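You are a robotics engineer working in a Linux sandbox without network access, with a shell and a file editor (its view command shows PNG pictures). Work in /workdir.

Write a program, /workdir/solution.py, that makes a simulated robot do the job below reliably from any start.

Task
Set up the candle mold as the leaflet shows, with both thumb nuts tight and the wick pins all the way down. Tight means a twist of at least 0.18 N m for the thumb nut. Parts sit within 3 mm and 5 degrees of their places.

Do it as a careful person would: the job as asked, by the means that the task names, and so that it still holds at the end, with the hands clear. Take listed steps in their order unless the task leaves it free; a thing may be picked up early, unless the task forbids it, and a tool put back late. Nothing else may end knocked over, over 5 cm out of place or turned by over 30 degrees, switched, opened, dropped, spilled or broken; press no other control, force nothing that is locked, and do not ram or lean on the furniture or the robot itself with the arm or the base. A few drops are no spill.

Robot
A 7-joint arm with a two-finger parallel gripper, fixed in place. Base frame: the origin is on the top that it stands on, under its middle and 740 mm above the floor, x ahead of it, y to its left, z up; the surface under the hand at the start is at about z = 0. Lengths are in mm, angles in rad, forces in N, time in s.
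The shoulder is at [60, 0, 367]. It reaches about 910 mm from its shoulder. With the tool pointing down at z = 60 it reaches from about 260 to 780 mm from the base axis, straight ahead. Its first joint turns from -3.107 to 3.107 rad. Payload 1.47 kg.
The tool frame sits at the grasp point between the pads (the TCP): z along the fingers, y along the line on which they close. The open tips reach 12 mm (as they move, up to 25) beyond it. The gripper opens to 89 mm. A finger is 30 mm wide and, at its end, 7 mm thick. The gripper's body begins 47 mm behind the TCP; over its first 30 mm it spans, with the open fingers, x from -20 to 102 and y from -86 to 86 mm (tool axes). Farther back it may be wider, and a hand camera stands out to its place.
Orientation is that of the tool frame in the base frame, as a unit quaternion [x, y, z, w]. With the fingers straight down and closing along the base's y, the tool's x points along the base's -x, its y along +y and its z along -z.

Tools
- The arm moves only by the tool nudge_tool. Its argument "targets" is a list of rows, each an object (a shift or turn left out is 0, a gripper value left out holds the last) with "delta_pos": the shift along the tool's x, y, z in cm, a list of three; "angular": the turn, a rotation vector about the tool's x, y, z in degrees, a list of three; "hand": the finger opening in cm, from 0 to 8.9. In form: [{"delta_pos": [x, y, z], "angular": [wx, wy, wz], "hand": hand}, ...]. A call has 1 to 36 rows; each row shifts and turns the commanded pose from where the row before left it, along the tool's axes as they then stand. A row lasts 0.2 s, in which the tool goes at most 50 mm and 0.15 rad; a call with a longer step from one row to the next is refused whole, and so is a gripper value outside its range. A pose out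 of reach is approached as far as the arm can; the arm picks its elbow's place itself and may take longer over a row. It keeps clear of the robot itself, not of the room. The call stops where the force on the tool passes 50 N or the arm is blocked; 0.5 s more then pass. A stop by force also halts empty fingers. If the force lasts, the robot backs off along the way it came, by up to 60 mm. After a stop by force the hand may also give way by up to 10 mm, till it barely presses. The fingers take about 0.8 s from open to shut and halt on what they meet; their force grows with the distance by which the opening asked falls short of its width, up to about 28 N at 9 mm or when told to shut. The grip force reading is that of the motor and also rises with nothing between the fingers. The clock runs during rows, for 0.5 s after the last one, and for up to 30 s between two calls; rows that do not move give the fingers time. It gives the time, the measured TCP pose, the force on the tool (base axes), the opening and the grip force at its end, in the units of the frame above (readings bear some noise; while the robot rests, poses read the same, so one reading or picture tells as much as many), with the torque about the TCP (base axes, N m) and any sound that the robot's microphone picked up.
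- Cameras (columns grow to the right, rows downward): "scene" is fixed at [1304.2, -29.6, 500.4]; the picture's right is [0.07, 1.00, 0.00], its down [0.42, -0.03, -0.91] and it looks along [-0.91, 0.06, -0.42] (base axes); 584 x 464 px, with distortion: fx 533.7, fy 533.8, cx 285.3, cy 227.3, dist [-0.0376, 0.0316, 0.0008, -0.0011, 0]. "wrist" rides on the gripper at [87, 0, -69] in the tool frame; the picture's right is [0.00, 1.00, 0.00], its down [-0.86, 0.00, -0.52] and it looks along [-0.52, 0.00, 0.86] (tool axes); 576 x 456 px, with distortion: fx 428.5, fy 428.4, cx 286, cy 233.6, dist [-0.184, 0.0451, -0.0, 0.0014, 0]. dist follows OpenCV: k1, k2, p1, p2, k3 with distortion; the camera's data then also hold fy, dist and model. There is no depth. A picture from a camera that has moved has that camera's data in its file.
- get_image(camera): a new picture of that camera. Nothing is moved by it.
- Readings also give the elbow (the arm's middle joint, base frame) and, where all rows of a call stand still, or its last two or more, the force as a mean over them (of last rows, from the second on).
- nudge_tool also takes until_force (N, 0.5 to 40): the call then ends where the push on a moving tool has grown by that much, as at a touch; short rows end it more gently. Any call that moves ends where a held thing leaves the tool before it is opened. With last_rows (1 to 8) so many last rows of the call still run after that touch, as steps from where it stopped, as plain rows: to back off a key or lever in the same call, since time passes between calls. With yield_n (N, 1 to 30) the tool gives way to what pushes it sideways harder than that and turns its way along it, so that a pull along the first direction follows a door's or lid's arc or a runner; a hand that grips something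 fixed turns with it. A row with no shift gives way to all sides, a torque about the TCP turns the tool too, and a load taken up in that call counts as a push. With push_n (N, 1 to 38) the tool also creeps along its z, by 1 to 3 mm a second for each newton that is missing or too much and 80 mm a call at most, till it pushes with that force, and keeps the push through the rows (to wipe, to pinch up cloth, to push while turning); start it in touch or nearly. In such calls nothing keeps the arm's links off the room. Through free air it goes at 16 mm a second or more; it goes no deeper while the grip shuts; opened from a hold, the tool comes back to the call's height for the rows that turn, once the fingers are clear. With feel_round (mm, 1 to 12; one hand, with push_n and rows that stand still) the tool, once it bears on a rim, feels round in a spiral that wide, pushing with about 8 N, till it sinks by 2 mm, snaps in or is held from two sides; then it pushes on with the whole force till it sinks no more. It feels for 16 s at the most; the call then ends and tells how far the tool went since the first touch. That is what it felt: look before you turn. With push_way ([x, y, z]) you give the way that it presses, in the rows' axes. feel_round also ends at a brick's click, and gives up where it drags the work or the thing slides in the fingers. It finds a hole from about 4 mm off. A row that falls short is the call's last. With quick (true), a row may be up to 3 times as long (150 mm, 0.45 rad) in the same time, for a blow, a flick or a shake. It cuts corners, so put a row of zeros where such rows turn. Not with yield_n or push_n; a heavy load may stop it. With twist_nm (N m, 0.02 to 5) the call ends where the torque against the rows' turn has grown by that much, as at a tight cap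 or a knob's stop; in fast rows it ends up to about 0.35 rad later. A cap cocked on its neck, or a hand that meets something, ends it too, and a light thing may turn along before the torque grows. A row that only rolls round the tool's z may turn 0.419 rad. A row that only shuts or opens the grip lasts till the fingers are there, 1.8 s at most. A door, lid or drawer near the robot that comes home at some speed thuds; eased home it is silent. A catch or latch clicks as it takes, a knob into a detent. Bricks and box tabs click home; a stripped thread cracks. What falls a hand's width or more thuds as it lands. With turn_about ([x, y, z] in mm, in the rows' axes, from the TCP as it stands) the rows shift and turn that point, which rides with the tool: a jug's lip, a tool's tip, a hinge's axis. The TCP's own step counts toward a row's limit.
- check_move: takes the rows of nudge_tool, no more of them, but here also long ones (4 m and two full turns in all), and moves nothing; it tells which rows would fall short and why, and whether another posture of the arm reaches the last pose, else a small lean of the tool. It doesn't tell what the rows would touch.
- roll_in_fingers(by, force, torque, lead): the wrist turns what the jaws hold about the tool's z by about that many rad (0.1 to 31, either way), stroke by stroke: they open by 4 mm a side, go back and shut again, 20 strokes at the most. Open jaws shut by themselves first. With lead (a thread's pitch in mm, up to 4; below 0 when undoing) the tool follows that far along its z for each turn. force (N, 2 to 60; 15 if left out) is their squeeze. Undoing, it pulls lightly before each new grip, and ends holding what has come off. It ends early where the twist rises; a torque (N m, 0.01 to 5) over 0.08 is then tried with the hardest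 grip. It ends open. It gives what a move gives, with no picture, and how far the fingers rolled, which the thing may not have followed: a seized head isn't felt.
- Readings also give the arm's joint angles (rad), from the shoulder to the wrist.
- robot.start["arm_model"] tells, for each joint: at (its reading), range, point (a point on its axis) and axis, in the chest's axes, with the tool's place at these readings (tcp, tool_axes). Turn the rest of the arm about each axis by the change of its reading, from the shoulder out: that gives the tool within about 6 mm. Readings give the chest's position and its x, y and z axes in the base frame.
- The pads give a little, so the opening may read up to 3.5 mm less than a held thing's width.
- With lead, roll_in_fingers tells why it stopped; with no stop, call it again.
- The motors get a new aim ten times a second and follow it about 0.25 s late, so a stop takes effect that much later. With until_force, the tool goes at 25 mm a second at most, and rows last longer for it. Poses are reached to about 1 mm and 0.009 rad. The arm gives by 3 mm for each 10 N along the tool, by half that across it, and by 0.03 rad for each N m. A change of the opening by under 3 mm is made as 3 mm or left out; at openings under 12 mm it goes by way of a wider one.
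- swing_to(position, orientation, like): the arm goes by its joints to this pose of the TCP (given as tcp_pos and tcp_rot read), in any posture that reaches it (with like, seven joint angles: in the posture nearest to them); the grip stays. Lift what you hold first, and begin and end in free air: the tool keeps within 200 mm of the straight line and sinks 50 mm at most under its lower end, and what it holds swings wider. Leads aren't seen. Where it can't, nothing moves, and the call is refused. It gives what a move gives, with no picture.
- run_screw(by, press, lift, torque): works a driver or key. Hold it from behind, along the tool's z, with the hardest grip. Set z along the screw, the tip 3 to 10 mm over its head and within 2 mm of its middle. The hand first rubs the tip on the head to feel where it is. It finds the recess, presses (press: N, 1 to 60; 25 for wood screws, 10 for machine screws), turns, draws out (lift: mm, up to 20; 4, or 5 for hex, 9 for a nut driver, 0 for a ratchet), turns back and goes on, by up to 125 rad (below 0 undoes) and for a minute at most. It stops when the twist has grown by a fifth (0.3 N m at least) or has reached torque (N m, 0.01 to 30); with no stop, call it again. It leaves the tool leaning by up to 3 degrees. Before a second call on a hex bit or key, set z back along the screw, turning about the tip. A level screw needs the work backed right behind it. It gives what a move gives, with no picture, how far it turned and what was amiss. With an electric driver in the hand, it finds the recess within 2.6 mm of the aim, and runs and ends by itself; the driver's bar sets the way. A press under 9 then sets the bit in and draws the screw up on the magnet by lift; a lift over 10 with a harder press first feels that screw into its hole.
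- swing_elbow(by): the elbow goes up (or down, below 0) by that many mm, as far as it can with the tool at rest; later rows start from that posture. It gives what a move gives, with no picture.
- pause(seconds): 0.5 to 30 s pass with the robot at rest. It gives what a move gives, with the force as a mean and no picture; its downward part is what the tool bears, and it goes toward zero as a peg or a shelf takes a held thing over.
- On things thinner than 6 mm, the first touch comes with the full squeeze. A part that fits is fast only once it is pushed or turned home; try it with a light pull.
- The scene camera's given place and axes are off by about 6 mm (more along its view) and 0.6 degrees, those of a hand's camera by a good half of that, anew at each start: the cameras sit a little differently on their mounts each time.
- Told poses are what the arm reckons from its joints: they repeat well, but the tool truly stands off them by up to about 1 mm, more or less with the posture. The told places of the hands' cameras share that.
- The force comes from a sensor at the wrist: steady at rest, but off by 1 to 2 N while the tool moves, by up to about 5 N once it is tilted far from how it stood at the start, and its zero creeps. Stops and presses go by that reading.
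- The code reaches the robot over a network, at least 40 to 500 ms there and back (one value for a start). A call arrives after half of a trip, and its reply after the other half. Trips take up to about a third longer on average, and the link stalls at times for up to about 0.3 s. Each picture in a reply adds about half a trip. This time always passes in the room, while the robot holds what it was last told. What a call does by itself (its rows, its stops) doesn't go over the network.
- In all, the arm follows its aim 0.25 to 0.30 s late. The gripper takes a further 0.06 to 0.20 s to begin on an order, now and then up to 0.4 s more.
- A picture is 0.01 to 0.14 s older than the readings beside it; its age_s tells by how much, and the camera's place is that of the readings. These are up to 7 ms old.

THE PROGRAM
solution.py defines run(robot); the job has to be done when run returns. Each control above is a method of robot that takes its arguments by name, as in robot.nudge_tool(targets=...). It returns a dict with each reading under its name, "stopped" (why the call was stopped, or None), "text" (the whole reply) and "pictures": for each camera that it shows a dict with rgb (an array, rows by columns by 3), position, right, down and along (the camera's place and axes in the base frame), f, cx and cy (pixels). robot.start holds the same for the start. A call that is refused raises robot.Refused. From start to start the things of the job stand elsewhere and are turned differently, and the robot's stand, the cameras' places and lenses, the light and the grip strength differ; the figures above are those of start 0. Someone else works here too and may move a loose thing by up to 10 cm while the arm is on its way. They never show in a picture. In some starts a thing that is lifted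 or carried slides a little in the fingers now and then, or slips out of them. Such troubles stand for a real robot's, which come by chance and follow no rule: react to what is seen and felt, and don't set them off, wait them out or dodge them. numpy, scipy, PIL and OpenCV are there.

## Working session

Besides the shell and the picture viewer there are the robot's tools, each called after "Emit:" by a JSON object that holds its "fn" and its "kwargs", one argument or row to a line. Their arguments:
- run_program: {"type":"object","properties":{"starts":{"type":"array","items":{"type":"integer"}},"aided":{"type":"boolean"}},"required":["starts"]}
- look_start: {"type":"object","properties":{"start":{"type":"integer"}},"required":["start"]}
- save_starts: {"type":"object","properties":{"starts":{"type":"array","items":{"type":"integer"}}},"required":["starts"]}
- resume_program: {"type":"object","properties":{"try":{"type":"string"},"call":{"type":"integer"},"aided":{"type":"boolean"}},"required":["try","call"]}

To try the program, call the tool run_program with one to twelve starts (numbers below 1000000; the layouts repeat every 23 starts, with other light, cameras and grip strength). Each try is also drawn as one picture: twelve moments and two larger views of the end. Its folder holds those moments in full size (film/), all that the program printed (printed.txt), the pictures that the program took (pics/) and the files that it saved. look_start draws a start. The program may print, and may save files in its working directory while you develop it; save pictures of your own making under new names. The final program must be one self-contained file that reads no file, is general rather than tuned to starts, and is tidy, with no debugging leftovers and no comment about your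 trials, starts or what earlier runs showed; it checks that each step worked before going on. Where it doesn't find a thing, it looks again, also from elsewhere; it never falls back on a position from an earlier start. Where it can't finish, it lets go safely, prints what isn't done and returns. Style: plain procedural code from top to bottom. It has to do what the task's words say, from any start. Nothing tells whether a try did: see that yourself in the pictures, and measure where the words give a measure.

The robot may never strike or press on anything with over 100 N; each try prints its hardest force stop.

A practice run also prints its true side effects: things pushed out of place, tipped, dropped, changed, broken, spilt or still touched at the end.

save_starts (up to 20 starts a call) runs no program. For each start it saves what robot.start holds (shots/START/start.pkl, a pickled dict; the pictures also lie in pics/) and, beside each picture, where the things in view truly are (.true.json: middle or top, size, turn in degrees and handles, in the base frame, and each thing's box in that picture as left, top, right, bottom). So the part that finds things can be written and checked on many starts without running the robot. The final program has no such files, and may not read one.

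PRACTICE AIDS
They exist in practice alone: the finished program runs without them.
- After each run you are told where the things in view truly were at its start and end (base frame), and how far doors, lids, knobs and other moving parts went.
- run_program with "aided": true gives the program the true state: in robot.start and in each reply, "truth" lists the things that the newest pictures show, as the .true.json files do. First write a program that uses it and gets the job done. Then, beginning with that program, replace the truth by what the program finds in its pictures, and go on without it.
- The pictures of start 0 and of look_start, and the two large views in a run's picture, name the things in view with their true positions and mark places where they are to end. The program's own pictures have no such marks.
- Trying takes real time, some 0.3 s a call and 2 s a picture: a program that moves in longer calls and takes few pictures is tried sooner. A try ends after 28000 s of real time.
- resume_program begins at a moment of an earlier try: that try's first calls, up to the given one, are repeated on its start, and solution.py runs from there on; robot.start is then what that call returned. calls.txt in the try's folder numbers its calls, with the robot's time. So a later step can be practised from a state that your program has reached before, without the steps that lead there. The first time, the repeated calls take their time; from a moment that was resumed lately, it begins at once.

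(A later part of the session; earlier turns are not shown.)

```bash
cd /workdir && sed -n 200,400p src/d_world.py
```

```text
    points += [walls(mold, ring(0, 26, PLUG_TOP, x, 12)) for x in TUBES.values()]
    points += [walls(level(*hole[:2, 3], 0, heading(mold)), outline) for hole in job["block"]
               for outline in (rectangle(24, 21, BLOCK_TOP), rectangle(41, 11, 6))]
    points += [walls(np.eye(4), bounds(part["kind"], part["pose"])) for part in job["parts"]
               if part is not left_out and part["pose"] is not None]
    if job["leaflet"] is not None:
        board, reach = job["leaflet"]
        points += [carry(board, np.linspace((-reach, up, 5), (reach, up, 5), 50))
                   for up in np.arange(0, LEAFLET_HEIGHT, 10)]
    return np.vstack(points)


def clearance(tool, boxes, points):
    local = carry(np.linalg.inv(tool), points).astype(np.float32)
    local = local[(abs(local[:, :2] - (30, 0)) < (105, 95)).all(axis=1)]
    gaps = np.maximum(np.maximum(boxes[:, None, 0] - local, local - boxes[:, None, 1]), 0)
    return np.sqrt((gaps ** 2).sum(axis=2).min(initial=400))


def lifted_clear(kind, pose):
    """The part's pose once it is high enough to pass over everything on the bench."""
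    return no_lower(pose, CLEAR_HEIGHT + HEIGHT[kind])


def wrist_clearance(tool, points):
    """The room round the wrist, which hangs low behind a tool that is tilted far."""
    along, outward = tool[:3, 2], spot_at(bearing(tool[:3, 3]), 1.0) - SHOULDER * (1, 1, 0)
    aside = outward - along * (outward @ along)
    wrist = tool[:3, 3] - WRIST_BEHIND * along - WRIST_ASIDE * aside / np.linalg.norm(aside)
    return np.linalg.norm(points - wrist, axis=1).min() - WRIST_RADIUS


def awkwardness(kind, pose, grip, points, shut=False):
    """How awkward it is to grip the part at this pose, or to touch it with shut fingers; infinite if impossible."""
    tool = pose @ grip
    roll, tilt = abs(wrist_roll(tool)), tilt_of(tool)
    outward, steep = np.sin(tilt) * np.cos(roll), max(0, tilt - 0.6)
    if (abs(tool[2, 1]) > 0.3 or not -0.8 < tilt < 1.22 or roll > (2.2 if steep else 2.85)
            or outward > np.interp(distance_out(tool[:3, 3]), (450, 650), (0.42, 0.73))
            or bearing(carry(tool, (0, 0, -WRIST_BEHIND))) > FAR_LEFT):
        return np.inf
    stretches = [stretch(step @ grip) for step in np.linspace(pose, lifted_clear(kind, pose), 4)]
    near, far = min(stretches), max(stretches)
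    width, play = (0, 0) if shut else (width_in(kind, grip), PLAY[kind])
    if far > FULL_STRETCH - 4 or near < 172 or width + play > 89:
        return np.inf
    boxes = np.vstack([hand_boxes(width)[:2], hand_boxes(width + play)])
    heights = tool[2, 3] + (boxes * tool[2, :3]).min(axis=1).sum(axis=1)
    room = min(clearance(tool, boxes, points), heights[6:].min() - 3, wrist_clearance(tool, points) if steep else 20)
    if room < 1.5 or heights.min() < -5:
        return np.inf
    return (0.3 * max(0, 10 - room) + 0.3 * max(0, -heights.min()) + 0.05 * max(0, far - 625)
            + 0.03 * max(0, 230 - near) + 0.15 * roll + max(0, roll - 2.2) + 4 * steep * (1 + abs(outward)))


def grip_on(kind, tilt, offset):
    """The tool's pose in the frame of the part that it grips."""
    pad = GRIP_DEPTH[kind] / 2
    middle = -GRIP_DEPTH[kind] + pad * np.cos(tilt) + 15 * abs(np.sin(tilt))
    return hand_pose((offset, 0, middle), 0, tilt) @ frame((0, 0, pad - finger_reach(2 * HALF[kind])))


def grip_on_fallen(kind, pose, turn, tilt, offset=0.0):
    """A grip on a part that lies or stands on its head, with the pads' lowest corner just off the bench.

    Unturned, the hand closes across the part with its camera towards the part's top.
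    The offset takes it from the middle of a pin's head along the shaft.
    """
    middle = middle_of(kind, pose) - offset * pose[:3, 2]
    room = middle[2] - 1.3
    depth = min(FALLEN_DEPTH[kind], room)
    shift = np.clip(15 - (room - depth * np.cos(tilt)) / (abs(np.sin(tilt)) + 1e-6), -4, 12) * np.sign(tilt)
    facing = turn + (np.arctan2(pose[1, 2], pose[0, 2]) if lying(pose) else heading(pose))
    grip = between(pose, hand_pose(middle, facing, tilt))
    return grip @ frame((shift, 0, depth - finger_reach(width_in(kind, grip))))


def grips_on_fallen(kind, pose, fitting):
    """Grips on a part that is not upright, with their costs. Only a pin can be fitted straight from there."""
    ways = [(turn, tilt, 0.0) for turn in (0, np.pi) for tilt in FALLEN_TILTS if kind == "pin" or not fitting]
    if kind == "pin" and not fitting:
        ways += itertools.product((0, np.pi), (0, 0.3, -0.3), (36, 52, 68))
    elif lying(pose) and not fitting:
        ways += itertools.product((-np.pi / 2, np.pi / 2), FALLEN_TILTS, [0.0])
    grips = [(abs(tilt) + abs(np.sin(turn)) + offset / 25, grip_on_fallen(kind, pose, turn, tilt, offset))
             for turn, tilt, offset in ways]
    if kind == "nut" and not fitting:
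        turns = np.arange(0, 6, np.pi / 8) if lying(pose) else [0.0]
        grips += [(4 + abs(tilt) + abs(np.sin(2 * turn)), grip_on_fallen(kind, pose, turn, tilt) @ frame((shift, 0, 0)))
                  for turn in turns for tilt in TILTS[:3] for shift in (0, OFF_CENTRE, -OFF_CENTRE)]
    return grips


def grips_for(part, fitting):
    """Grips on the part with their costs: for fitting it to the mold, or else for just moving it."""
    kind, pose = part["kind"], part["pose"]
    if not upright(pose):
        return grips_on_fallen(kind, pose, fitting)
    tilts = {"nut": TILTS[:1], "bridge": TILTS[:3]}.get(kind, TILTS) if fitting else TILTS
    offsets = {"nut": (OFF_CENTRE, -OFF_CENTRE), "bridge": (40, -40, 80, -80, 120, -120)}.get(kind, ())
    return [(3 * abs(tilt) + abs(offset) / 30, grip_on(kind, tilt, offset))
            for tilt in tilts for offset in (0, *(() if fitting else offsets))]


def barred(job, tool):
    """Whether the hand has already failed to get to about this pose."""
    return any((abs(tool - other) < (0.2, 0.2, 0.2, 15)).all() for other in job["barred"])


def easiest(job, part, poses, grip, points):
    """Of the poses and those in which the part stands the same, the least awkward in this grip, after its cost."""
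    ways = [(awkwardness(part["kind"], turned, grip, points), turned)
            for pose in poses for turned in alike(part["kind"], pose) if not barred(job, turned @ grip)]
    return min(ways, key=lambda way: way[0], default=(np.inf, None))


def plan_grip(job, part, goals, grips):
    """The least awkward way to take the part to one of the goals: its pose, the grip and the goal, or None."""
    points = obstacles(job, part)
    best, plan = np.inf, None
    for cost, grip in grips:
        if cost < best:
            taking, pose = easiest(job, part, [part["pose"]], grip, points)
            leaving, goal = easiest(job, part, goals if cost + taking < best else [], grip, points)
            if cost + taking + leaving < best:
                best, plan = cost + taking + leaving, (pose, grip, goal)
    trace("  plan", part["name"], best, *([] if plan is None else ["tilt", tilt_of(plan[0] @ plan[1]), tilt_of(plan[2] @ plan[1]), "at", plan[1][:3, 3], "rolls", wrist_roll(plan[0] @ plan[1]), wrist_roll(plan[2] @ plan[1])]))
    return plan


def plan_drag(job, part):
    """Where the shut fingers touch the part's top to draw it out into the open and which way they go, or None."""
    kind, pose, points = part["kind"], part["pose"], obstacles(job, part)
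    top = middle_of(kind, pose) + (0, 0, HALF[kind] if lying(pose) else HEIGHT[kind] / 2)

    def openness(way):
        spots = (top + np.outer((0.2, 0.5, 1), way))[:, :2]
        room = np.linalg.norm(points[:, None, :2] - spots, axis=2).min(axis=0)
        return np.minimum(room, DRAG).sum() - max(0, abs(distance_out(spots[-1]) - 460) - 100)

    way = max(ring(0, DRAG, 0, steps=24), key=openness)
    best, plan = np.inf, None
    for tilt, shift, facing in itertools.product(TILTS, (0, OFF_CENTRE, -OFF_CENTRE), np.arange(0, 6.2, np.pi / 12)):
        touch, cost = hand_pose(top, facing, tilt) @ frame((shift, 0, -finger_reach(0))), 3 * abs(tilt) + abs(shift) / 30
        for share in (0, 0.5, 1):
            if cost < best:
                cost += awkwardness(kind, frame(share * way) @ pose, between(pose, touch), points, shut=True)
        if cost < best and not barred(job, touch):
            best, plan = cost, (touch, way)
    trace("  drag plan", part["name"], best, way, *([] if plan is None else ["tilt", tilt_of(plan[0]), "roll", wrist_roll(plan[0])]))
    return plan


def free_places(job, part):
    """Roomy places in easy reach where the part could stand for a while."""
    kind, points = part["kind"], obstacles(job, part)[::3, :2]
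    near = job["tool"] if part["pose"] is None else part["pose"]
    long, yaws = (BRIDGE_HALF_LENGTH - 25, (0, 0.5, -0.5, np.pi / 2)) if kind == "bridge" else (0, (0,))
    places = []
    for x, y, yaw in itertools.product(range(-250, 301, 25), range(-270, 131, 25), yaws):
        pose = job["mold"] @ level(x, y, HEIGHT[kind], yaw)
        if 330 < distance_out(pose[:3, 3]) < 600 and not behind_leaflet(job, job["mold"], pose):
            local = abs((points - pose[:2, 3]) @ pose[:2, :2]) - (long, 0)
            room = np.linalg.norm(np.maximum(local, 0), axis=1).min()
            if room > HALF[kind] + 25:
                places.append((apart(pose, near) / 15 + abs(y) / 15 - min(room, 130), len(places), pose))
    chosen = []
    for *_, pose in sorted(places):
        if len(chosen) < 4 and all(apart(pose, other) > 45 for other in chosen):
            chosen.append(pose)
    return chosen


def resting_poses(job, part):
    """The ways to put the part down, in lists from the most to the least wanted.

    These are: upright, lying so that it can be stood up from there, and on its head.
    """
    kind, places, points = part["kind"], free_places(job, part), obstacles(job, part)
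    if kind == "bridge":
        return [places]
    yaws = np.arange(0, 6, np.pi / 8)
    lain = [laid(kind, (*place[:2, 3], HALF[kind]), yaw) for place in places for yaw in yaws]
    lain = [pose for pose in lain
            if awkwardness(kind, pose, grip_on_fallen(kind, pose, 0, FALLEN_TILTS[0]), points) < 1.2]
    if kind == "pin":
        return [lain]
    standing = [place @ level(0, 0, 0, yaw) for place in places for yaw in yaws[:3 if SIDES[kind] else 1]]
    over = [turned_over(kind, pose) for pose in standing]
    return [standing + over, lain] if kind in TUBES else [standing, lain, over]
```

```bash
cd /workdir && cat src/e_steps.py
```

```text
# ---------------------------------------------------------------- taking and putting down

def carrying_height(job):
    """The height of the TCP at which the held part passes over everything on the bench."""
    return CLEAR_HEIGHT + max(25, HEIGHT[job["held"]["kind"]] + np.linalg.inv(job["in hand"])[2, 3])


def tool_for(job, goal):
    return goal @ np.linalg.inv(job["in hand"])


def held_above(job, goal):
    return (job["tool"] @ job["in hand"])[2, 3] - goal[2, 3]


def holding(job):
    return 0.8 * job["width"] - 2 < job["opening"] < job["width"] + 2.5


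def in_bridge(part):
    return part["kind"] == "pin" and part["pose"][2, 3] > BRIDGE_TOP + PIN_HEAD


def hover_over(job, part, grip):
    """Brings the open hand over the part, and tells whether things there stand as they were last seen."""
    planned = part["pose"]
    before = [(other, other["pose"]) for other in job["parts"] if other["pose"] is not None]
    job["barred"].append(planned @ grip)
    travel(job, lifted_clear(part["kind"], planned) @ grip, opening=89)
    if not reachable(job, planned @ grip):
        return False
    job["barred"].pop()
    if not upright(planned) or in_bridge(part):
        return True
    if part["name"] not in update_parts(job, [photograph(job)], planned[:2, 3], 150):
        if part["name"] not in update_parts(job, [look_at(job, planned[:3, 3], 400)], planned[:2, 3], 200):
            part["pose"] = None
            return False
        travel(job, lifted_clear(part["kind"], planned) @ grip)
    trace("  seen", between(planned, part["pose"])[:3, 3], turn_of(between(planned, part["pose"])))
    return (all(apart(other["pose"], pose) < 6 for other, pose in before)
            and np.linalg.norm(turn_of(between(planned, part["pose"]))) < 0.1)


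def find_flats(job, part, grip):
    """Grips a nut anew till the pads lie on two of its eight flats: on its corners it rolls when it is turned."""
    first, points = part["pose"], obstacles(job, part)
    off = np.pi / 8 - np.arccos(min(1.0, job["opening"] / (2 * HALF["nut"] - 0.1)))
    for turn in (off, -off):
        pose = first @ level(0, 0, 0, turn)
        if job["opening"] > NUT_ON_FLATS and awkwardness("nut", pose, grip, points) < np.inf:
            trace("  regrip", job["opening"], turn)
            set_opening(job, NUT_OPENING)
            move(job, [pose @ grip], rest=1)
            set_opening(job, 0)
            part["pose"] = pose


def seen_in_fingers(job, part):
    """The pose of a part that was gripped from above; a nut may turn out to stand on its head."""
    kind, view = part["kind"], photograph(job)
    guesses = [part["pose"]] + [turned_over(kind, part["pose"])] * (kind == "nut")
    pose, fitting, _ = max((fit_part([view], kind, guess, GRIPPED, (12, 6, 3, 2)) for guess in guesses),
                           key=lambda fit: fit[1])
    trace("  gripped", job["opening"], "moved", between(part["pose"], pose)[:3, 3], "fit", fitting)
    if fitting < 0.5:
        raise RuntimeError(f"the {part['name']} does not sit well in the fingers")
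    return pose


def close_on(job, part, grip):
    """Goes down round the part as it was last seen, grips it, notes how it sits in the fingers and lifts it."""
    kind, pose = part["kind"], part["pose"]
    grasp, job["width"] = pose @ grip, width_in(kind, grip)
    if not upright(pose):
        part["pose"] = None
    move(job, [lifted_clear(kind, pose) @ grip], opening=job["width"] + PLAY[kind])
    if feel_way(job, grasp[2, 3] - job["aim"][2, 3], 5) and job["tool"][2, 3] > grasp[2, 3] + 2:
        job["barred"].append(grasp)
        raise RuntimeError(f"the hand met something on its way to the {part['name']}")
    move(job, [no_lower(grasp, job["aim"][2, 3] + bool(job["reply"]["stopped"]))], rest=1)
    set_opening(job, 0)
    if not holding(job):
        raise RuntimeError(f"the fingers did not close on the {part['name']}")
    if upright(pose):
        if kind == "nut" and grasp[2, 2] < -0.999:
            find_flats(job, part, grip)
        job["in hand"] = between(job["tool"], seen_in_fingers(job, part))
    else:
        job["in hand"] = between(raised(grasp, job["tool"][2, 3] - grasp[2, 3]), pose)
        trace("  gripped fallen", job["opening"], job["tool"][:3, 3] - grasp[:3, 3], job["reply"]["joint angles"])
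    job["held"] = part
    move(job, [raised(job["aim"], 45 if kind == "pin" else 20)], 8)
    move(job, [no_lower(job["aim"], carrying_height(job))])


def drag_out(job, part):
    """Draws a part that can't be gripped where it is into the open, pressing lightly on it with the finger tips."""
    plan, part["pose"] = plan_drag(job, part), None
    if plan is None:
        raise RuntimeError(f"there is no room to get at the {part['name']}")
    touch, way = plan
    job["barred"].append(touch)
    travel(job, no_lower(touch, CLEAR_HEIGHT + 30), opening=0)
    feel_way(job, touch[2, 3] + 10 - job["aim"][2, 3], 4) or feel_way(job, -14, 3, 1.0)
    trace("  drag touch", job["tool"][2, 3] - touch[2, 3], job["reply"]["stopped"])
    if job["tool"][2, 3] < touch[2, 3] + 8:
        rows = [{}] * 4 + rows_along(job["aim"], [frame(way) @ job["aim"]], 3)
        note(job, job["robot"].nudge_tool(targets=rows, push_n=4))
        job["aim"] = job["tool"]
        trace("  dragged", job["tool"][:3, 3] - touch[:3, 3], job["reply"]["stopped"], job["reply"]["ft_force"])
    move(job, [no_lower(job["aim"], CLEAR_HEIGHT + 30)], 15)


def held_from_above(job):
    return job["in hand"][2, 2] < -0.8


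def pick_up(job, part, goal):
    """Lifts the part in a grip that suits the goal and returns the goal, turned to suit the grip.

    A part that can't be gripped that way as it stands or lies is first put down in a better way.
    Without a goal that is all that is done. A pin that lay is let go a little short of its goal.
    """
    kind = part["kind"]
    for _ in range(10):
        if job["reply"]["time_s"] > PATIENCE:
            break
        if part["pose"] is not None and lying(part["pose"]):
            look_closely(job, part, middle_of(kind, part["pose"]))
        if part["pose"] is None:
            survey(job, [part])
        if part["pose"] is None:
            raise RuntimeError(f"the {part['name']} was not found")
        goals = [] if goal is None else [raised(goal, 30 * lying(part["pose"]))]
        plan = goals and plan_grip(job, part, goals, grips_for(part, True))
        direct = bool(plan)
        for places in [] if plan else resting_poses(job, part):
            plan = plan or plan_grip(job, part, places, grips_for(part, False))
        if not plan:
            drag_out(job, part)
            continue
        part["pose"], grip, target = plan
        if not hover_over(job, part, grip):
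            continue
        close_on(job, part, grip)
        if direct and (kind != "nut" or held_from_above(job) and job["opening"] <= NUT_ON_FLATS):
            return target
        put_down(job)
        if goal is None:
            return None
    raise RuntimeError(f"the {part['name']} could not be picked up")


def check_hold(job):
    """Makes sure that the part is still held, and notes it if it has slid in the fingers."""
    kind = job["held"]["kind"]
    if not holding(job):
        raise RuntimeError(f"the {job['held']['name']} slipped out of the fingers")
    if not held_from_above(job):
        return
    view, expected = photograph(job), job["tool"] @ job["in hand"]
    unmoved = fit_part([view], kind, expected, GRIPPED / 10, (3, 2))[1]
    trace("  in hand", unmoved)
    if unmoved < 0.65:
        pose, fitting, _ = max((fit_part([view], kind, raised(expected, -drop), SLID, (12, 6, 3, 2))
                                for drop in np.arange(-3, GRIP_DEPTH[kind], 3)), key=lambda fit: fit[1])
        trace("  slid?", between(expected, pose)[:3, 3], turn_of(between(expected, pose)) * 1000, fitting)
        if fitting > max(0.5, unmoved + 0.15):
            job["in hand"] = between(job["tool"], pose)


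def release(job):
    """Opens the fingers and takes the hand up."""
    part, job["held"] = job["held"], None
    part["pose"] = job["tool"] @ job["in hand"]
    set_opening(job, job["width"] + PLAY[part["kind"]])
    move(job, [raised(job["aim"], GRIP_DEPTH[part["kind"]])], 10)
    move(job, [no_lower(job["aim"], CLEAR_HEIGHT + 30)], rest=4)


def put_down(job):
    """Sets the held part on the bench where there is room, upright if the grip allows it."""
    part, grip = job["held"], np.linalg.inv(job["in hand"])
    points = obstacles(job, part)
    ways = [easiest(job, part, places, grip, points) for places in resting_poses(job, part)]
    place = next((place for cost, place in ways if cost < np.inf), None)
    if place is None:
        raise RuntimeError(f"there is no room to put the {part['name']} down")
    job["barred"].append(place @ grip)
    travel(job, raised(place @ grip, 110), carrying_height(job))
    check_hold(job)
    move(job, [raised(tool_for(job, place), 110)])
    feel_way(job, -98, 4) or feel_way(job, -18, 4, 1.0)
    check_hold(job)
    trace("  put down", held_above(job, place), "tilt", tilt_of(job["tool"]), "roll", wrist_roll(job["tool"]), "at", place[:3, 3], place[:3, 2], job["reply"]["joint angles"])
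    job["barred"].pop()
    as_planned = held_above(job, place) < 14
    release(job)
    either_end = part["kind"] in TUBES and place[2, 2] < -0.8
    part["pose"] = None if not as_planned else turned_over(part["kind"], place) if either_end else place


def recover(job):
    """Gets the hand clear and empty after something has gone wrong."""
    part = job["held"]
    if part is not None and not holding(job):
        job["held"], part["pose"] = None, None
    if job["held"] is None:
        set_opening(job, min(job["opening"] + 12, 89))
        move(job, [no_lower(job["aim"], CLEAR_HEIGHT + 30)], 15)
    else:
        move(job, [no_lower(job["aim"], carrying_height(job))], 15)
        if part["kind"] == "pin" and part["pose"] is not None:
            thread_pin(job, part["pose"], BRIDGE_TOP if in_bridge(part) else BLOCK_TOP)
            release(job)
        else:
            put_down(job)


def let_go(job):
    """Lowers what is still held till it rests on something, and opens the fingers."""
    part = job["held"]
    if part is not None:
        feel_way(job, finger_reach(0) + 4 - job["aim"][2, 3], 4)
        release(job)
        part["pose"] = None


# ---------------------------------------------------------------- tubes and bridge

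def confirm(part, goal, view):
    """Tells whether the view shows the part at its goal, and notes that."""
    pose, fitting, shown = fit_part([view], part["kind"], goal, CLOSE_BY, (6, 3, 2))
    trace("  confirm", part["name"], between(goal, pose)[:3, 3], np.degrees(heading(between(goal, pose))), "fit", fitting, shown)
    part["placed"] = bool(fitting > MIN_FIT[part["kind"]] - 0.1 and shown > 0.4
                          and np.linalg.norm(pose[:3, 3] - goal[:3, 3]) < 3)
    if part["placed"]:
        part["pose"] = raised(turned_like(part["kind"], pose, goal), goal[2, 3] - pose[2, 3])
    return part["placed"]


def fit_over(job, goal, entry, points, tolerance, force):
    """Lowers the held part onto its seat. It first meets the mold at entry above the goal;
    the points, in its own frame, are those that have to find their way."""
    travel(job, raised(tool_for(job, goal), entry + 20), carrying_height(job))
    check_hold(job)
    for x, y in SEARCH:
        above = raised(tool_for(job, goal @ level(2.5 * tolerance * x, 2.5 * tolerance * y, 0)), entry + 5)
        settle(job, above, carry(job["in hand"], points), tolerance)
        feel_way(job, -10, 5, 1.0) or feel_way(job, -entry, force, 2.0)
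        check_hold(job)
        trace("  seat", x, y, held_above(job, goal), job["reply"]["ft_force"])
        if held_above(job, goal) < 2.5:
            return
        move(job, [raised(job["aim"], entry + 5 - held_above(job, goal))], 4)
    raise RuntimeError(f"the {job['held']['name']} did not go onto its place")


def tube_place(job, kind):
    return job["mold"] @ level(TUBES[kind], 0, PLATE[2] + HEIGHT[kind])


def make_room(job, bridge):
    """Lays the bridge aside if the tubes, once they stand, would leave no room to grip it."""
    parts = [dict(part, pose=tube_place(job, part["kind"])) if part["kind"] in TUBES else part for part in job["parts"]]
    if bridge["pose"] is not None and not plan_grip(dict(job, parts=parts), bridge,
                                                    [job["mold"] @ level(0, 0, BRIDGE_TOP)], grips_for(bridge, True)):
        pick_up(job, bridge, None)


def seat(job, part, goal, entry, points, tolerance, force):
    if part["pose"] is None and confirm(part, goal, look_at(job, goal[:3, 3], 260)):
        return
    goal = pick_up(job, part, goal)
    fit_over(job, goal, entry, points, tolerance, force)
    release(job)
    if not confirm(part, goal, photograph(job)):
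        part["pose"] = None
        raise RuntimeError(f"the {part['name']} does not sit in its place")


def seat_tube(job, part):
    kind = part["kind"]
    seat(job, part, tube_place(job, kind), PLUG_TOP - PLATE[2], [(0, 0, -HEIGHT[kind])], 0.6, 8)


def check_tubes(job, tubes):
    """Looks at all tubes together, and stands one on its plug again if it is no longer there."""
    view = look_at(job, tube_place(job, "square tube")[:3, 3], 300)
    for tube in tubes:
        if not confirm(tube, tube_place(job, tube["kind"]), view):
            tube["pose"] = None
    for tube in tubes:
        if not tube["placed"]:
            seat_tube(job, tube)


def seat_bridge(job, part):
    seat(job, part, job["mold"] @ level(0, 0, BRIDGE_TOP), STUD_TOP - BRIDGE_TOP + HEIGHT["bridge"],
         [(x, 0, -HEIGHT["bridge"]) for x in STUDS], 0.45, 12)


# ---------------------------------------------------------------- thumb nuts

def catch_thread(job, goal):
    """Sets the held nut on its stud and turns it, till a light pull no longer lifts it off."""
    entry = STUD_TOP - BRIDGE_TOP
    goal = goal @ level(0, 0, 0, wrist_roll(tool_for(job, goal)) + FIRST_TURN / 2)
    height = carrying_height(job)
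    for x, y in SEARCH[:7]:
        travel(job, raised(tool_for(job, goal), entry + 14), height)
        check_hold(job)
        if job["opening"] > NUT_ON_FLATS + 0.3 or job["in hand"][2, 2] > -0.9985:
            raise RuntimeError(f"the {job['held']['name']} sits askew in the fingers")
        centre, height = job["in hand"][:3, 3] * (1, 1, 0), 0
        settle(job, raised(tool_for(job, goal @ level(2 * x, 2 * y, 0)), entry + 2.5), [centre], 0.6)
        rows = [{}] * 7 + [{"angular": [0, 0, np.degrees(FIRST_TURN / 10)]}] * 10 + [{}]
        note(job, job["robot"].nudge_tool(targets=rows, turn_about=centre.tolist(), push_n=4))
        job["aim"] = job["tool"]
        trace("  nut turned", between(goal, job["tool"] @ job["in hand"])[:3, 3], job["reply"]["ft_force"], job["reply"]["stopped"])
        pulled = feel_way(job, 14, 11, 1.0)
        trace("  nut pulled", pulled, held_above(job, goal), job["reply"]["ft_force"])
        if pulled and holding(job) and held_above(job, goal) < entry:
            return
    raise RuntimeError(f"the {job['held']['name']} did not catch the thread")


def nut_on_stud(part, pose, view):
    """Tells whether the view shows the nut on its stud, and notes how high it stands."""
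    found, fitting, _ = fit_part([view], "nut", pose, ON_STUD, (16, 8, 4, 2))
    trace("  nut at", between(pose, found)[:2, 3], found[2, 3] - BRIDGE_TOP - HEIGHT["nut"], fitting)
    part["placed"] = bool(fitting > 0.65 and apart(found, pose) < 4.5)
    part["pose"] = raised(pose, found[2, 3] - pose[2, 3]) if part["placed"] else None
    return part["placed"]


def start_nut(job, part, x):
    goal = job["mold"] @ level(x, 0, BRIDGE_TOP + HEIGHT["nut"])
    started, part["to go"] = raised(goal, NUT_TRAVEL), NUT_RUN
    if part["pose"] is None and nut_on_stud(part, started, look_at(job, goal[:3, 3], 220)):
        return
    catch_thread(job, raised(pick_up(job, part, started), -NUT_TRAVEL))
    started[:2, 3] = (job["tool"] @ job["in hand"])[:2, 3]
    release(job)
    if not nut_on_stud(part, started, photograph(job)):
        raise RuntimeError(f"the {part['name']} does not sit on its stud")


def roll_nut(job, part, by):
    """Turns the nut between the fingers by so much, or till it is tight; returns the twist that ended it, or 0."""
    left = part["to go"] - by
    for _ in range(6):
        angle = float(min(part["to go"] - left, 31))
        reply = note(job, job["robot"].roll_in_fingers(by=angle, torque=TWIST, lead=PITCH))
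        job["aim"] = job["tool"]
        part["to go"] -= reply["fingers rolled"]
        trace("  rolled", reply["fingers rolled"], reply["strokes"], reply["stopped"], job["tool"][:3, 3], reply["time_s"])
        if reply["stopped"]:
            slipping = re.search(r"at about ([0-9.]+) N m", reply["stopped"])
            if not slipping and "twist" not in reply["stopped"]:
                raise RuntimeError(f"the {part['name']} could not be turned: {reply['stopped']}")
            return float(slipping[1]) if slipping else TWIST
        if part["to go"] < left + 0.5:
            break
    return 0.0


def turn_nut(job, part, by):
    """Turns a nut on its stud by so much at most, looks at it, and tells whether it is down and tight."""
    pose, before = part["pose"], part["to go"]
    grasp = hand_pose(pose[:3, 3] + (0, 0, 13.5), bearing(pose[:3, 3]))
    travel(job, raised(grasp, 22), opening=NUT_OPENING)
    if feel_way(job, -22, 5):
        raise RuntimeError(f"the hand met something on its way to the {part['name']}")
    twist = roll_nut(job, part, by)
    set_opening(job, NUT_OPENING)
    move(job, [raised(job["aim"], 22)], 8, rest=3)
    expected = no_lower(raised(pose, (part["to go"] - before) * PITCH / (2 * np.pi)), BRIDGE_TOP + HEIGHT["nut"])
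    if not nut_on_stud(part, expected, photograph(job)):
        part["pose"] = expected
        raise RuntimeError(f"the {part['name']} does not sit on its stud")
    return twist > TIGHT and part["pose"][2, 3] < BRIDGE_TOP + HEIGHT["nut"] + 1.8


def tighten_nuts(job, first, second):
    """Tightens the nuts by turns, till each has held the twist again after the other one was turned.

    A nut that bears down alone levers the bridge's other end up, so both are brought close to it first.
    The pads can slip round a tight nut, so only in the first rounds does their turning count as the nut's.
    """
    for part, short in ((first, 6.0), (second, 2.5)):
        if part["to go"] > short + 1:
            turn_nut(job, part, part["to go"] - short)
    tight = 0
    for count, part in enumerate((first, second) * 5):
        before = part["to go"]
        if not turn_nut(job, part, 40):
            tight = 0
        elif count < 4 and before - part["to go"] > 1.5:
            tight = 1
        else:
            tight += 1
        if tight == 3:
            return
    raise RuntimeError("the nuts do not come tight on the bridge")


# ---------------------------------------------------------------- wick pins

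def thread_pin(job, goal, face):
    """Feels with the held pin's tip for the hole in a face at that height, and lets the pin down to the goal.

    A pin may lean between the pads, so the search runs mostly along them.
    """
    entry = face + HEIGHT["pin"] - goal[2, 3]
    travel(job, raised(tool_for(job, goal), entry + 20), carrying_height(job))
    for x, y in PIN_SEARCH:
        check_hold(job)
        tool = tool_for(job, goal @ level(x, y, 0))
        move(job, [raised(tool, job["aim"][2, 3] - tool[2, 3])], 8, rest=2)
        touched = feel_way(job, entry - 9 - held_above(job, goal), 3, 1.5)
        trace("  peck", x, y, touched, held_above(job, goal) - entry)
        if not touched:
            feel_towards(job, raised(tool_for(job, goal), -3), 8, 3.0)
            trace("  down", held_above(job, goal), job["reply"]["ft_force"])
            return
        move(job, [raised(job["aim"], 7)], 7)
    raise RuntimeError(f"the {job['held']['name']} did not find its hole")


def press_home(job, goal):
    """Presses on a pin's head with the finger tips and returns how far above the goal it stops."""
    home = hand_pose(goal[:3, 3] + (0, 0, finger_reach(0)), bearing(goal[:3, 3]))
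    travel(job, raised(home, max(job["aim"][2, 3] - home[2, 3], 45)), opening=0)
    feel_way(job, home[2, 3] + 6 - job["aim"][2, 3], 6)
    feel_way(job, home[2, 3] - 6 - job["aim"][2, 3], 6, 1.0)
    height = job["tool"][2, 3] - home[2, 3]
    move(job, [raised(job["aim"], 30)], 15)
    trace("  pressed", height)
    return height


def seat_pin(job, part, bridge, x):
    goal = bridge["pose"] @ level(x, 0, PIN_HEAD)
    if part["pose"] is not None or not confirm(part, goal, look_at(job, goal[:3, 3], 220)):
        thread_pin(job, pick_up(job, part, goal), BRIDGE_TOP)
        release(job)
        confirm(part, goal, photograph(job))
    height = press_home(job, goal)
    part["placed"] = bool(abs(height) < 2.5)
    part["pose"] = goal if part["placed"] else raised(goal, height) if height > 0 else None
    if not part["placed"]:
        raise RuntimeError(f"the {part['name']} is not all the way down")
```

```bash
cd /workdir && cat src/y_run.py src/z_dev.py exp/e6.py
```

```text
# ---------------------------------------------------------------- the job

def look_round(job):
    angle = bearing(job["tool"][:3, 3])
    travel(job, hand_pose(spot_at(angle, 420, 380), angle), 380)
    survey(job, job["parts"], find_mold(job))


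def step_back(job):
    move(job, [raised(job["aim"], 60)])


def steps_of(job):
    tubes, bridge, nuts, pins = job["parts"][:3], job["parts"][3], job["parts"][4:6], job["parts"][6:]
    steps = [("finding the parts", look_round), ("making room for the tubes", make_room, bridge)]
    steps += [(f"standing the {tube['name']} on its plug", seat_tube, tube) for tube in tubes]
    steps += [("checking the tubes", check_tubes, tubes), ("laying the bridge over the studs", seat_bridge, bridge)]
    steps += [(f"starting the {nut['name']} on its stud", start_nut, nut, x) for nut, x in zip(nuts, STUDS)]
    steps += [("tightening the nuts", tighten_nuts, *nuts)]
    steps += [(f"pushing the {pin['name']} down", seat_pin, pin, bridge, x) for pin, x in zip(pins, TUBES.values())]
    return steps + [("taking the hand away", step_back)]


def succeeds(job, step, *arguments):
    try:
        step(job, *arguments)
    except (RuntimeError, job["robot"].Refused) as trouble:
        print(f"Trouble: {trouble}")
        trace("!!", trouble)
        return False
    return True


def persevere(job, step, *arguments):
    """Tries a step again and again, getting the hand clear in between; tells whether it worked in the end."""
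    for _ in range(8):
        if succeeds(job, step, *arguments):
            return True
        succeeds(job, recover) or succeeds(job, recover) or succeeds(job, let_go)
    return False


def run(robot):
    names = [*TUBES, "bridge", "first nut", "second nut", "first pin", "second pin", "third pin"]
    parts = [{"name": name, "kind": name if name in SIDES else name.split()[1], "pose": None, "placed": False}
             for name in names]
    job = {"robot": robot, "camera error": np.eye(4), "parts": parts, "held": None, "leaflet": None,
           "block": [], "barred": []}
    note(job, robot.start)
    job["aim"] = job["tool"]
    steps = steps_of(job)
    for index, (_, *step) in enumerate(steps):
        checkpoint(job, index - 1)
        if not persevere(job, *step):
            print("Not done: " + "; ".join(name for name, *_ in steps[index:]))
            return
    print("The mold is set up.")


import pickle, time, base64
np.set_printoptions(suppress=True, precision=2, linewidth=200)
_log = []
_base = 0
_RESUME = None


def trace(*things):
    with open("trace.txt", "a") as file:
        print(f"[{_base + len(_log)}]", *[f"{t:.2f}" if isinstance(t, float) else t for t in things], file=file)


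def do_steps(job, first):
    steps = steps_of(job)[1:]
    for index in range(first, len(steps)):
        checkpoint(job, index)
        if not persevere(job, *steps[index][1:]):
            succeeds(job, let_go)
            print("Not done", steps[index][0])
            return
    print("The mold is set up.")


def checkpoint(job, name):
    if name < 0:
        return
    state = {k: v for k, v in job.items() if k != "robot"}
    state["reply"] = {k: v for k, v in job["reply"].items() if k not in ("pictures", "truth")}
    call = _base + len(_log)
    pickle.dump((call, name, state), open(f"job_{call}.pkl", "wb"))
    pickle.dump((job["mold"], job["camera error"]), open("cal.pkl", "wb"))
    trace("==", name, "t", job["reply"]["time_s"])


class _Spy:
    def __init__(self, robot):
        self._robot, self.start, self.Refused = robot, robot.start, robot.Refused

    def __getattr__(self, name):
        def call(**arguments):
            if len(_log) > 1000:
                raise KeyError("call budget")
            try:
                reply = getattr(self._robot, name)(**arguments)
            except self.Refused as refusal:
                _log.append(("refused " + name, arguments, {"text": str(refusal)}))
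                raise
            slim = dict(reply)
            slim["pictures"] = {k: {a: b for a, b in v.items() if a != "rgb"} for k, v in reply.get("pictures", {}).items()}
            _log.append((name, arguments, slim))
            return reply
        return call


_run = run


def run(robot):
    global _base
    began = time.process_time()
    try:
        if _RESUME:
            _base, name, job = pickle.loads(base64.b64decode(_RESUME))
            job["robot"] = _Spy(robot)
            pickle.dump((job["mold"], job["camera error"]), open("cal.pkl", "wb"))
            pickle.dump(job["reply"], open("first.pkl", "wb"))
            globals().get("_experiment", do_steps)(job, name)
        else:
            _run(_Spy(robot))
    except Exception:
        import traceback
        trace(traceback.format_exc())
        print("CRASH", traceback.format_exc().splitlines()[-1])
    finally:
        pickle.dump(_log, open("log.pkl", "wb"))
        print("cpu", round(time.process_time() - began), "calls", len(_log), "pictures", sum(c[0] == "get_image" for c in _log))


def _told(job, part):
    reply = job["robot"].get_image(camera="wrist")
    return [(t["centre"], t.get("tilt")) for t in reply.get("truth", []) if t["name"].split()[-1] == part["kind"]]


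def _fetch(job, part, goal):
    for _ in range(4):
        if succeeds(job, pick_up, part, goal):
            return True
        succeeds(job, recover) or succeeds(job, recover) or succeeds(job, let_go)
    return False


def _shove(job, part, wall, normal):
    kind, pose = part["kind"], part["pose"]
    middle = middle_of(kind, pose) - (10 * pose[:3, 2] if kind == "pin" else 0)
    gap = (middle - wall) @ normal
    if gap > 110 or gap < 5:
        return
    points = obstacles(job, part)
    best = None
    for sign in (0, np.pi):
        facing = np.arctan2(normal[1], normal[0]) + sign
        start = hand_pose((middle + 42 * normal) * (1, 1, 0) + (0, 0, 3 + finger_reach(0)), facing)
        end = frame(-normal * (gap + 42 - 15 - 2 * HALF[kind] * (0.9 if kind == "pin" else 0.8))) @ start
        if all(awkwardness(kind, pose, between(pose, tool), points, True) < np.inf for tool in (start, end)):
            best = start, end
            break
    if best is None:
        trace("## no shove")
        return
    start, end = best
    travel(job, no_lower(start, CLEAR_HEIGHT + 30), opening=0)
    if not feel_way(job, start[2, 3] - job["aim"][2, 3], 4):
        feel_towards(job, end, 4, 3.0)
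        move(job, [frame(normal * 15) @ job["aim"]], 5)
    move(job, [no_lower(job["aim"], CLEAR_HEIGHT + 30)], 15)


def _trial(job, part, goal, rng):
    mold, kind = job["mold"], part["kind"]
    points = obstacles(job, part)
    for _ in range(200):
        side = rng.choice((-1, 1))
        if rng.random() < (0.6 if kind == "nut" else 0.35):
            wall, name = carry(mold, (rng.uniform(-120, 120), 42 * side, 0)), "plate"
        else:
            wall, name = carry(mold, (299 + rng.uniform(-55, 55), 41 + 21 * side, 0)), "block"
        normal = mold[:3, 1] * side
        place = level(*(wall + 62 * normal)[:2], HEIGHT[kind] + (25 if kind == "nut" else 8), rng.uniform(0, 6.28))
        lean = rng.choice((0, 0.7, 0.9)) if kind == "nut" else 0.35
        tool = tool_for(job, place)
        tool = frame(tool[:3, 3], turn_of(tool)) @ frame(turn=(0, lean * rng.choice((-1, 1)), 0))
        grip = np.linalg.inv(job["in hand"])
        if kind == "pin" and abs(tool[:3, 0] @ normal) > 0.3:
            continue
        if awkwardness(kind, tool @ job["in hand"], grip, points) < 4:
            break
    else:
        raise RuntimeError("test: no spot")
    travel(job, raised(tool, 100), carrying_height(job))
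    feel_way(job, -100, 5)
    set_opening(job, job["width"] + 12)
    job["robot"].pause(seconds=1)
    job["held"], part["pose"] = None, None
    move(job, [no_lower(job["aim"], CLEAR_HEIGHT + 30)], 15)
    survey(job, [part])
    if part["pose"] is not None and (kind == "nut" or lying(part["pose"])):
        succeeds(job, _shove, part, wall, normal)
    part["pose"] = None
    trace("## placed", part["name"], name, "wall", wall, "told", _told(job, part))


def _tests(job):
    rng = np.random.default_rng(int(abs(job["mold"][:3, 3]).sum() * 100))
    bridge = job["parts"][3]
    for part, goal, count in ((job["parts"][4], job["mold"] @ level(-125, 0, 116.6), 3), (job["parts"][6], bridge["pose"] @ level(0, 0, PIN_HEAD), 2)):
        for index in range(count + 1):
            fetched = _fetch(job, part, goal)
            trace("## fetched" if fetched else "## FAILED", part["name"], index)
            if not fetched:
                print("FAILED", part["name"], index)
                part["placed"], part["pose"] = True, level(2000, 2000, 100)
                break
            if index == count or len(_log) > 820:
                succeeds(job, recover) or succeeds(job, let_go)
                break
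            if not succeeds(job, _trial, part, goal, rng):
                succeeds(job, recover) or succeeds(job, let_go)


_steps_of = steps_of
PATIENCE = 9000


def steps_of(job):
    return _steps_of(job)[:7] + [("tests", _tests)]


def print(*things, **named):
    import builtins
    if named or not str(things[0]).startswith("Trouble"):
        builtins.print(*things, **named)
```

```bash
cd /workdir && for s in 0 3 6 8 12 21; do echo "=== $s"; grep -n "drag\|##\|!!" runs/030_start$s/trace.txt | cut -c1-230; done
```

```text
=== 0
58:[133] ## fetched first nut 0
60:[159] ## placed first nut block wall [733.88 112.17   0.  ] told [([764.0, -38.0, 8.0], 0), ([737.0, 100.0, 8.0], 0)]
74:[203] ## fetched first nut 1
94:[294] ## placed first nut plate wall [559.41  50.1    0.  ] told [([764.0, -38.0, 8.0], 0), ([551.0, 37.0, 13.0], 90)]
112:[350] ## fetched first nut 2
114:[376] ## placed first nut block wall [755.38 112.18   0.  ] told [([764.0, -38.0, 8.0], 0), ([750.0, 100.0, 8.0], 0)]
128:[420] ## fetched first nut 3
136:[440] ## fetched first pin 0
140:[473] ## placed first pin plate wall [549.7   50.09   0.  ] told [([509.0, 43.0, 8.0], 90), ([749.0, 134.0, 59.0], 3), ([802.0, 134.0, 59.0], 1)]
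146:[493]   drag plan first pin inf [  7.83 -59.49   0.  ]
147:[493] !! there is no room to get at the first pin
153:[514]   drag plan first pin inf [  7.83 -59.49   0.  ]
154:[514] !! there is no room to get at the first pin
160:[535]   drag plan first pin 0.59 [ -7.83 -59.49   0.  ] tilt 0.00 roll 1.38
161:[539]   drag touch -4.25 None
162:[540]   dragged [ -5.98 -59.3  -30.85] None [0.4, 0.9, 3.1]
168:[561]   drag plan first pin 0.47 [  7.83 -59.49   0.  ] tilt 0.00 roll 1.11
169:[565]   drag touch -5.48 None
170:[566]   dragged [  8.94 -59.66 -27.08] None [0.3, -0.3, 0.9]
176:[587]   drag plan first pin inf [  7.83 -59.49   0.  ]
177:[587] !! there is no room to get at the first pin
183:[608]   drag plan first pin inf [  7.83 -59.49   0.  ]
184:[608] !! there is no room to get at the first pin
185:[609] ## FAILED first pin 1
=== 3
26:[59] !! the fingers did not close on the square tube
68:[161] ## fetched first nut 0
70:[180] ## no shove
71:[181] ## placed first nut plate wall [335.78 393.69   0.  ] told [([215.0, 267.0, 8.0], 0), ([396.0, 393.0, 8.0], 0)]
79:[211] ## fetched first nut 1
81:[237] ## placed first nut plate wall [251.58 360.92   0.  ] told [([215.0, 267.0, 8.0], 0), ([238.0, 360.0, 8.0], 0)]
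95:[281] ## fetched first nut 2
97:[307] ## placed first nut plate wall [252.15 458.24   0.  ] told [([215.0, 267.0, 8.0], 0), ([238.0, 484.0, 8.0], 180)]
112:[377] !! a swing was stopped: the held thing left the tool; the commanded pose is now the measured one
145:[516] !! the first nut was not found
162:[615] !! the first nut was not found
183:[723] !! the first nut was not found
184:[724] ## FAILED first nut 3
189:[735] ## fetched first pin 0
193:[762] ## no shove
194:[763] ## placed first pin block wall [354.43 164.17   0.  ] told [([431.0, 112.0, 8.0], 90), ([333.0, 151.0, 59.0], 1), ([334.0, 98.0, 59.0], 1)]
201:[792] ## fetched first pin 1
205:[827] ## placed first pin block wall [354.16 117.36   0.  ] told [([361.0, 255.0, 8.0], 90), ([333.0, 151.0, 59.0], 1), ([334.0, 98.0, 59.0], 1)]
219:[879] ## fetched first pin 2
=== 6
49:[105] !! the hand met something on its way to the bridge
68:[150] ## fetched first nut 0
70:[176] ## placed first nut plate wall [298.51 249.86   0.  ] told [([299.0, 238.0, 8.0], 0), ([468.0, 463.0, 8.0], 0)]
84:[221] ## fetched first nut 1
86:[241] ## no shove
87:[242] ## placed first nut plate wall [452.64 334.42   0.  ] told [([452.0, 396.0, 8.0], 0), ([468.0, 463.0, 8.0], 0)]
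95:[272] ## fetched first nut 2
97:[300] ## placed first nut block wall [604.02 312.96   0.  ] told [([619.0, 300.0, 8.0], 0), ([468.0, 463.0, 8.0], 0)]
111:[344] ## fetched first nut 3
119:[364] ## fetched first pin 0
123:[390] ## no shove
124:[391] ## placed first pin block wall [649.69 313.13   0.  ] told [([699.0, 243.0, 8.0], 90), ([649.0, 333.0, 59.0], 1), ([702.0, 334.0, 59.0], 1)]
131:[420] ## fetched first pin 1
135:[448] ## no shove
136:[449] ## placed first pin block wall [702.67 313.32   0.  ] told [([838.0, 282.0, 8.0], 90), ([649.0, 333.0, 59.0], 1), ([702.0, 334.0, 59.0], 1)]
143:[479] ## fetched first pin 2
=== 8
57:[133] !! the fingers did not close on the first nut
67:[160] ## fetched first nut 0
71:[193] ## placed first nut plate wall [200.41 464.67   0.  ] told [([186.0, 462.0, 13.0], 90)]
95:[274] ## fetched first nut 1
97:[293] ## no shove
98:[294] ## placed first nut plate wall [284.54 391.03   0.  ] told [([384.0, 387.0, 8.0], 180), ([341.0, 155.0, 8.0], 0)]
128:[391] ## fetched first nut 2
130:[417] ## placed first nut plate wall [284.34 506.73   0.  ] told [([298.0, 508.0, 8.0], 0)]
144:[461] ## fetched first nut 3
152:[481] ## fetched first pin 0
156:[515] ## placed first pin block wall [304.92 171.68   0.  ] told [([284.0, 253.0, 59.0], 2), ([282.0, 201.0, 59.0], 3), ([343.0, 174.0, 8.0], 90)]
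162:[535]   drag plan first pin 2.08 [55.43 22.96  0.  ] tilt 0.00 roll 0.65
163:[539]   drag touch 0.02 stopped in row 12: the force on the tool changed by as much as was asked; the commanded pose now lies on the row's line, as far along as the tool got
164:[540]   dragged [24.73  9.92  0.12] stopped in row 15: the force on the tool passed its limit at 50 N (the readings are from after the stop); the commanded pose is now the measured one [0.0, -0.9, 1.1]
170:[561]   drag plan first pin 0.86 [55.43 22.96  0.  ] tilt -0.15 roll 0.40
171:[565]   drag touch 0.21 stopped in row 14: the force on the tool changed by as much as was asked; the commanded pose now lies on the row's line, as far along as the tool got
172:[566]   dragged [ 53.51  22.38 -13.19] None [-0.5, -0.5, -0.6]
186:[621] ## fetched first pin 1
190:[656] ## placed first pin plate wall [284.31 520.72   0.  ] told [([284.0, 253.0, 59.0], 2), ([282.0, 201.0, 59.0], 3), ([294.0, 654.0, 8.0], 90)]
196:[676]   drag plan first pin 2.97 [ 47.6  -36.53   0.  ] tilt 0.00 roll 1.20
197:[680]   drag touch -0.43 stopped in row 13: the force on the tool changed by as much as was asked; the commanded pose now lies on the row's line, as far along as the tool got
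198:[681]   dragged [ 46.93 -33.95 -15.73] None [-2.6, -0.1, 3.7]
204:[702]   drag plan first pin 0.69 [ 36.53 -47.6    0.  ] tilt 0.00 roll 0.91
205:[706]   drag touch -0.62 stopped in row 13: the force on the tool changed by as much as was asked; the commanded pose now lies on the row's line, as far along as the tool got
206:[707]   dragged [ 35.24 -46.84 -16.02] None [-2.3, 0.6, 2.7]
220:[760] ## fetched first pin 2
221:[760] !! there is no room to put the first pin down
=== 12
60:[134] ## fetched first nut 0
62:[160] ## placed first nut plate wall [250.87 380.49   0.  ] told [([238.0, 380.0, 8.0], 0), ([227.0, 60.0, 8.0], 0)]
77:[207] ## fetched first nut 1
79:[228] ## no shove
80:[229] ## placed first nut plate wall [335.67 552.3    0.  ] told [([391.0, 562.0, 11.0], 45), ([227.0, 60.0, 8.0], 0)]
107:[389] !! a swing was stopped: the held thing left the tool; the commanded pose is now the measured one
121:[441] ## fetched first nut 2
123:[462] ## no shove
124:[463] ## placed first nut plate wall [335.31 475.31   0.  ] told [([398.0, 497.0, 8.0], 0), ([227.0, 60.0, 8.0], 0)]
132:[493] ## fetched first nut 3
140:[513] ## fetched first pin 0
144:[540] ## no shove
145:[541] ## placed first pin block wall [353.6  108.72   0.  ] told [([407.0, 60.0, 8.0], 90), ([333.0, 151.0, 59.0], 1), ([334.0, 98.0, 59.0], 1)]
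152:[572] ## fetched first pin 1
156:[607] ## placed first pin block wall [354.03 200.31   0.  ] told [([360.0, 196.0, 8.0], 90), ([333.0, 151.0, 59.0], 1), ([334.0, 98.0, 59.0], 1)]
162:[627]   drag plan first pin 1.96 [47.6  36.53  0.  ] tilt 0.00 roll -0.12
163:[631]   drag touch -0.73 stopped in row 12: the force on the tool changed by as much as was asked; the commanded pose now lies on the row's line, as far along as the tool got
164:[632]   dragged [ 47.82  36.6  -16.03] None [-2.2, -1.5, 3.4]
170:[653]   drag plan first pin 2.61 [47.6  36.53  0.  ] tilt 0.00 roll -0.38
171:[657]   drag touch -1.41 stopped in row 14: the force on the tool changed by as much as was asked; the commanded pose now lies on the row's line, as far along as the tool got
172:[658]   dragged [ 46.16  36.56 -16.61] None [-3.9, -2.4, 6.5]
186:[711] ## fetched first pin 2
=== 21
26:[59] !! the fingers did not close on the square tube
66:[147] ## fetched first nut 0
68:[173] ## placed first nut plate wall [340.86 199.86   0.  ] told [([344.0, 187.0, 8.0], 0), ([621.0, 376.0, 8.0], 0)]
82:[218] ## fetched first nut 1
84:[239] ## no shove
85:[240] ## placed first nut plate wall [278.62 283.63   0.  ] told [([310.0, 336.0, 8.0], 0), ([621.0, 376.0, 8.0], 0)]
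91:[264] ## fetched first nut 2
93:[291] ## placed first nut block wall [703.81 263.18   0.  ] told [([706.0, 250.0, 8.0], 0), ([621.0, 376.0, 8.0], 0)]
107:[335] !! a move was stopped: stopped in row 4: the held thing left the tool; the commanded pose is now the measured one
115:[368] !! a swing was stopped: the held thing left the tool; the commanded pose is now the measured one
132:[465] !! the first nut was not found
157:[581] !! the first nut was not found
158:[582] ## FAILED first nut 3
163:[593] ## fetched first pin 0
167:[619] ## no shove
168:[620] ## placed first pin plate wall [300.93 283.71   0.  ] told [([300.0, 345.0, 6.0], 86), ([699.0, 284.0, 59.0], 3), ([752.0, 284.0, 59.0], 1)]
175:[649] ## fetched first pin 1
180:[680] ## no shove
181:[681] ## placed first pin block wall [734.84 305.29   0.  ] told [([867.0, 346.0, 8.0], 90), ([699.0, 284.0, 59.0], 3), ([752.0, 284.0, 59.0], 1)]
187:[701]   drag plan first pin 5.26 [-59.49   7.83   0.  ] tilt 0.54 roll 0.18
188:[705]   drag touch -3.56 None
189:[706]   dragged [-37.68  12.92 -41.36] None [0.3, 0.3, -0.3]
195:[727]   drag plan first pin inf [-59.49   7.83   0.  ]
196:[727] !! there is no room to get at the first pin
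202:[748]   drag plan first pin inf [-59.49   7.83   0.  ]
203:[748] !! there is no room to get at the first pin
210:[772]   drag plan first pin inf [-55.43  22.96   0.  ]
211:[772] !! there is no room to get at the first pin
217:[793]   drag plan first pin inf [-59.49   7.83   0.  ]
218:[793] !! there is no room to get at the first pin
219:[794] ## FAILED first pin 2
```

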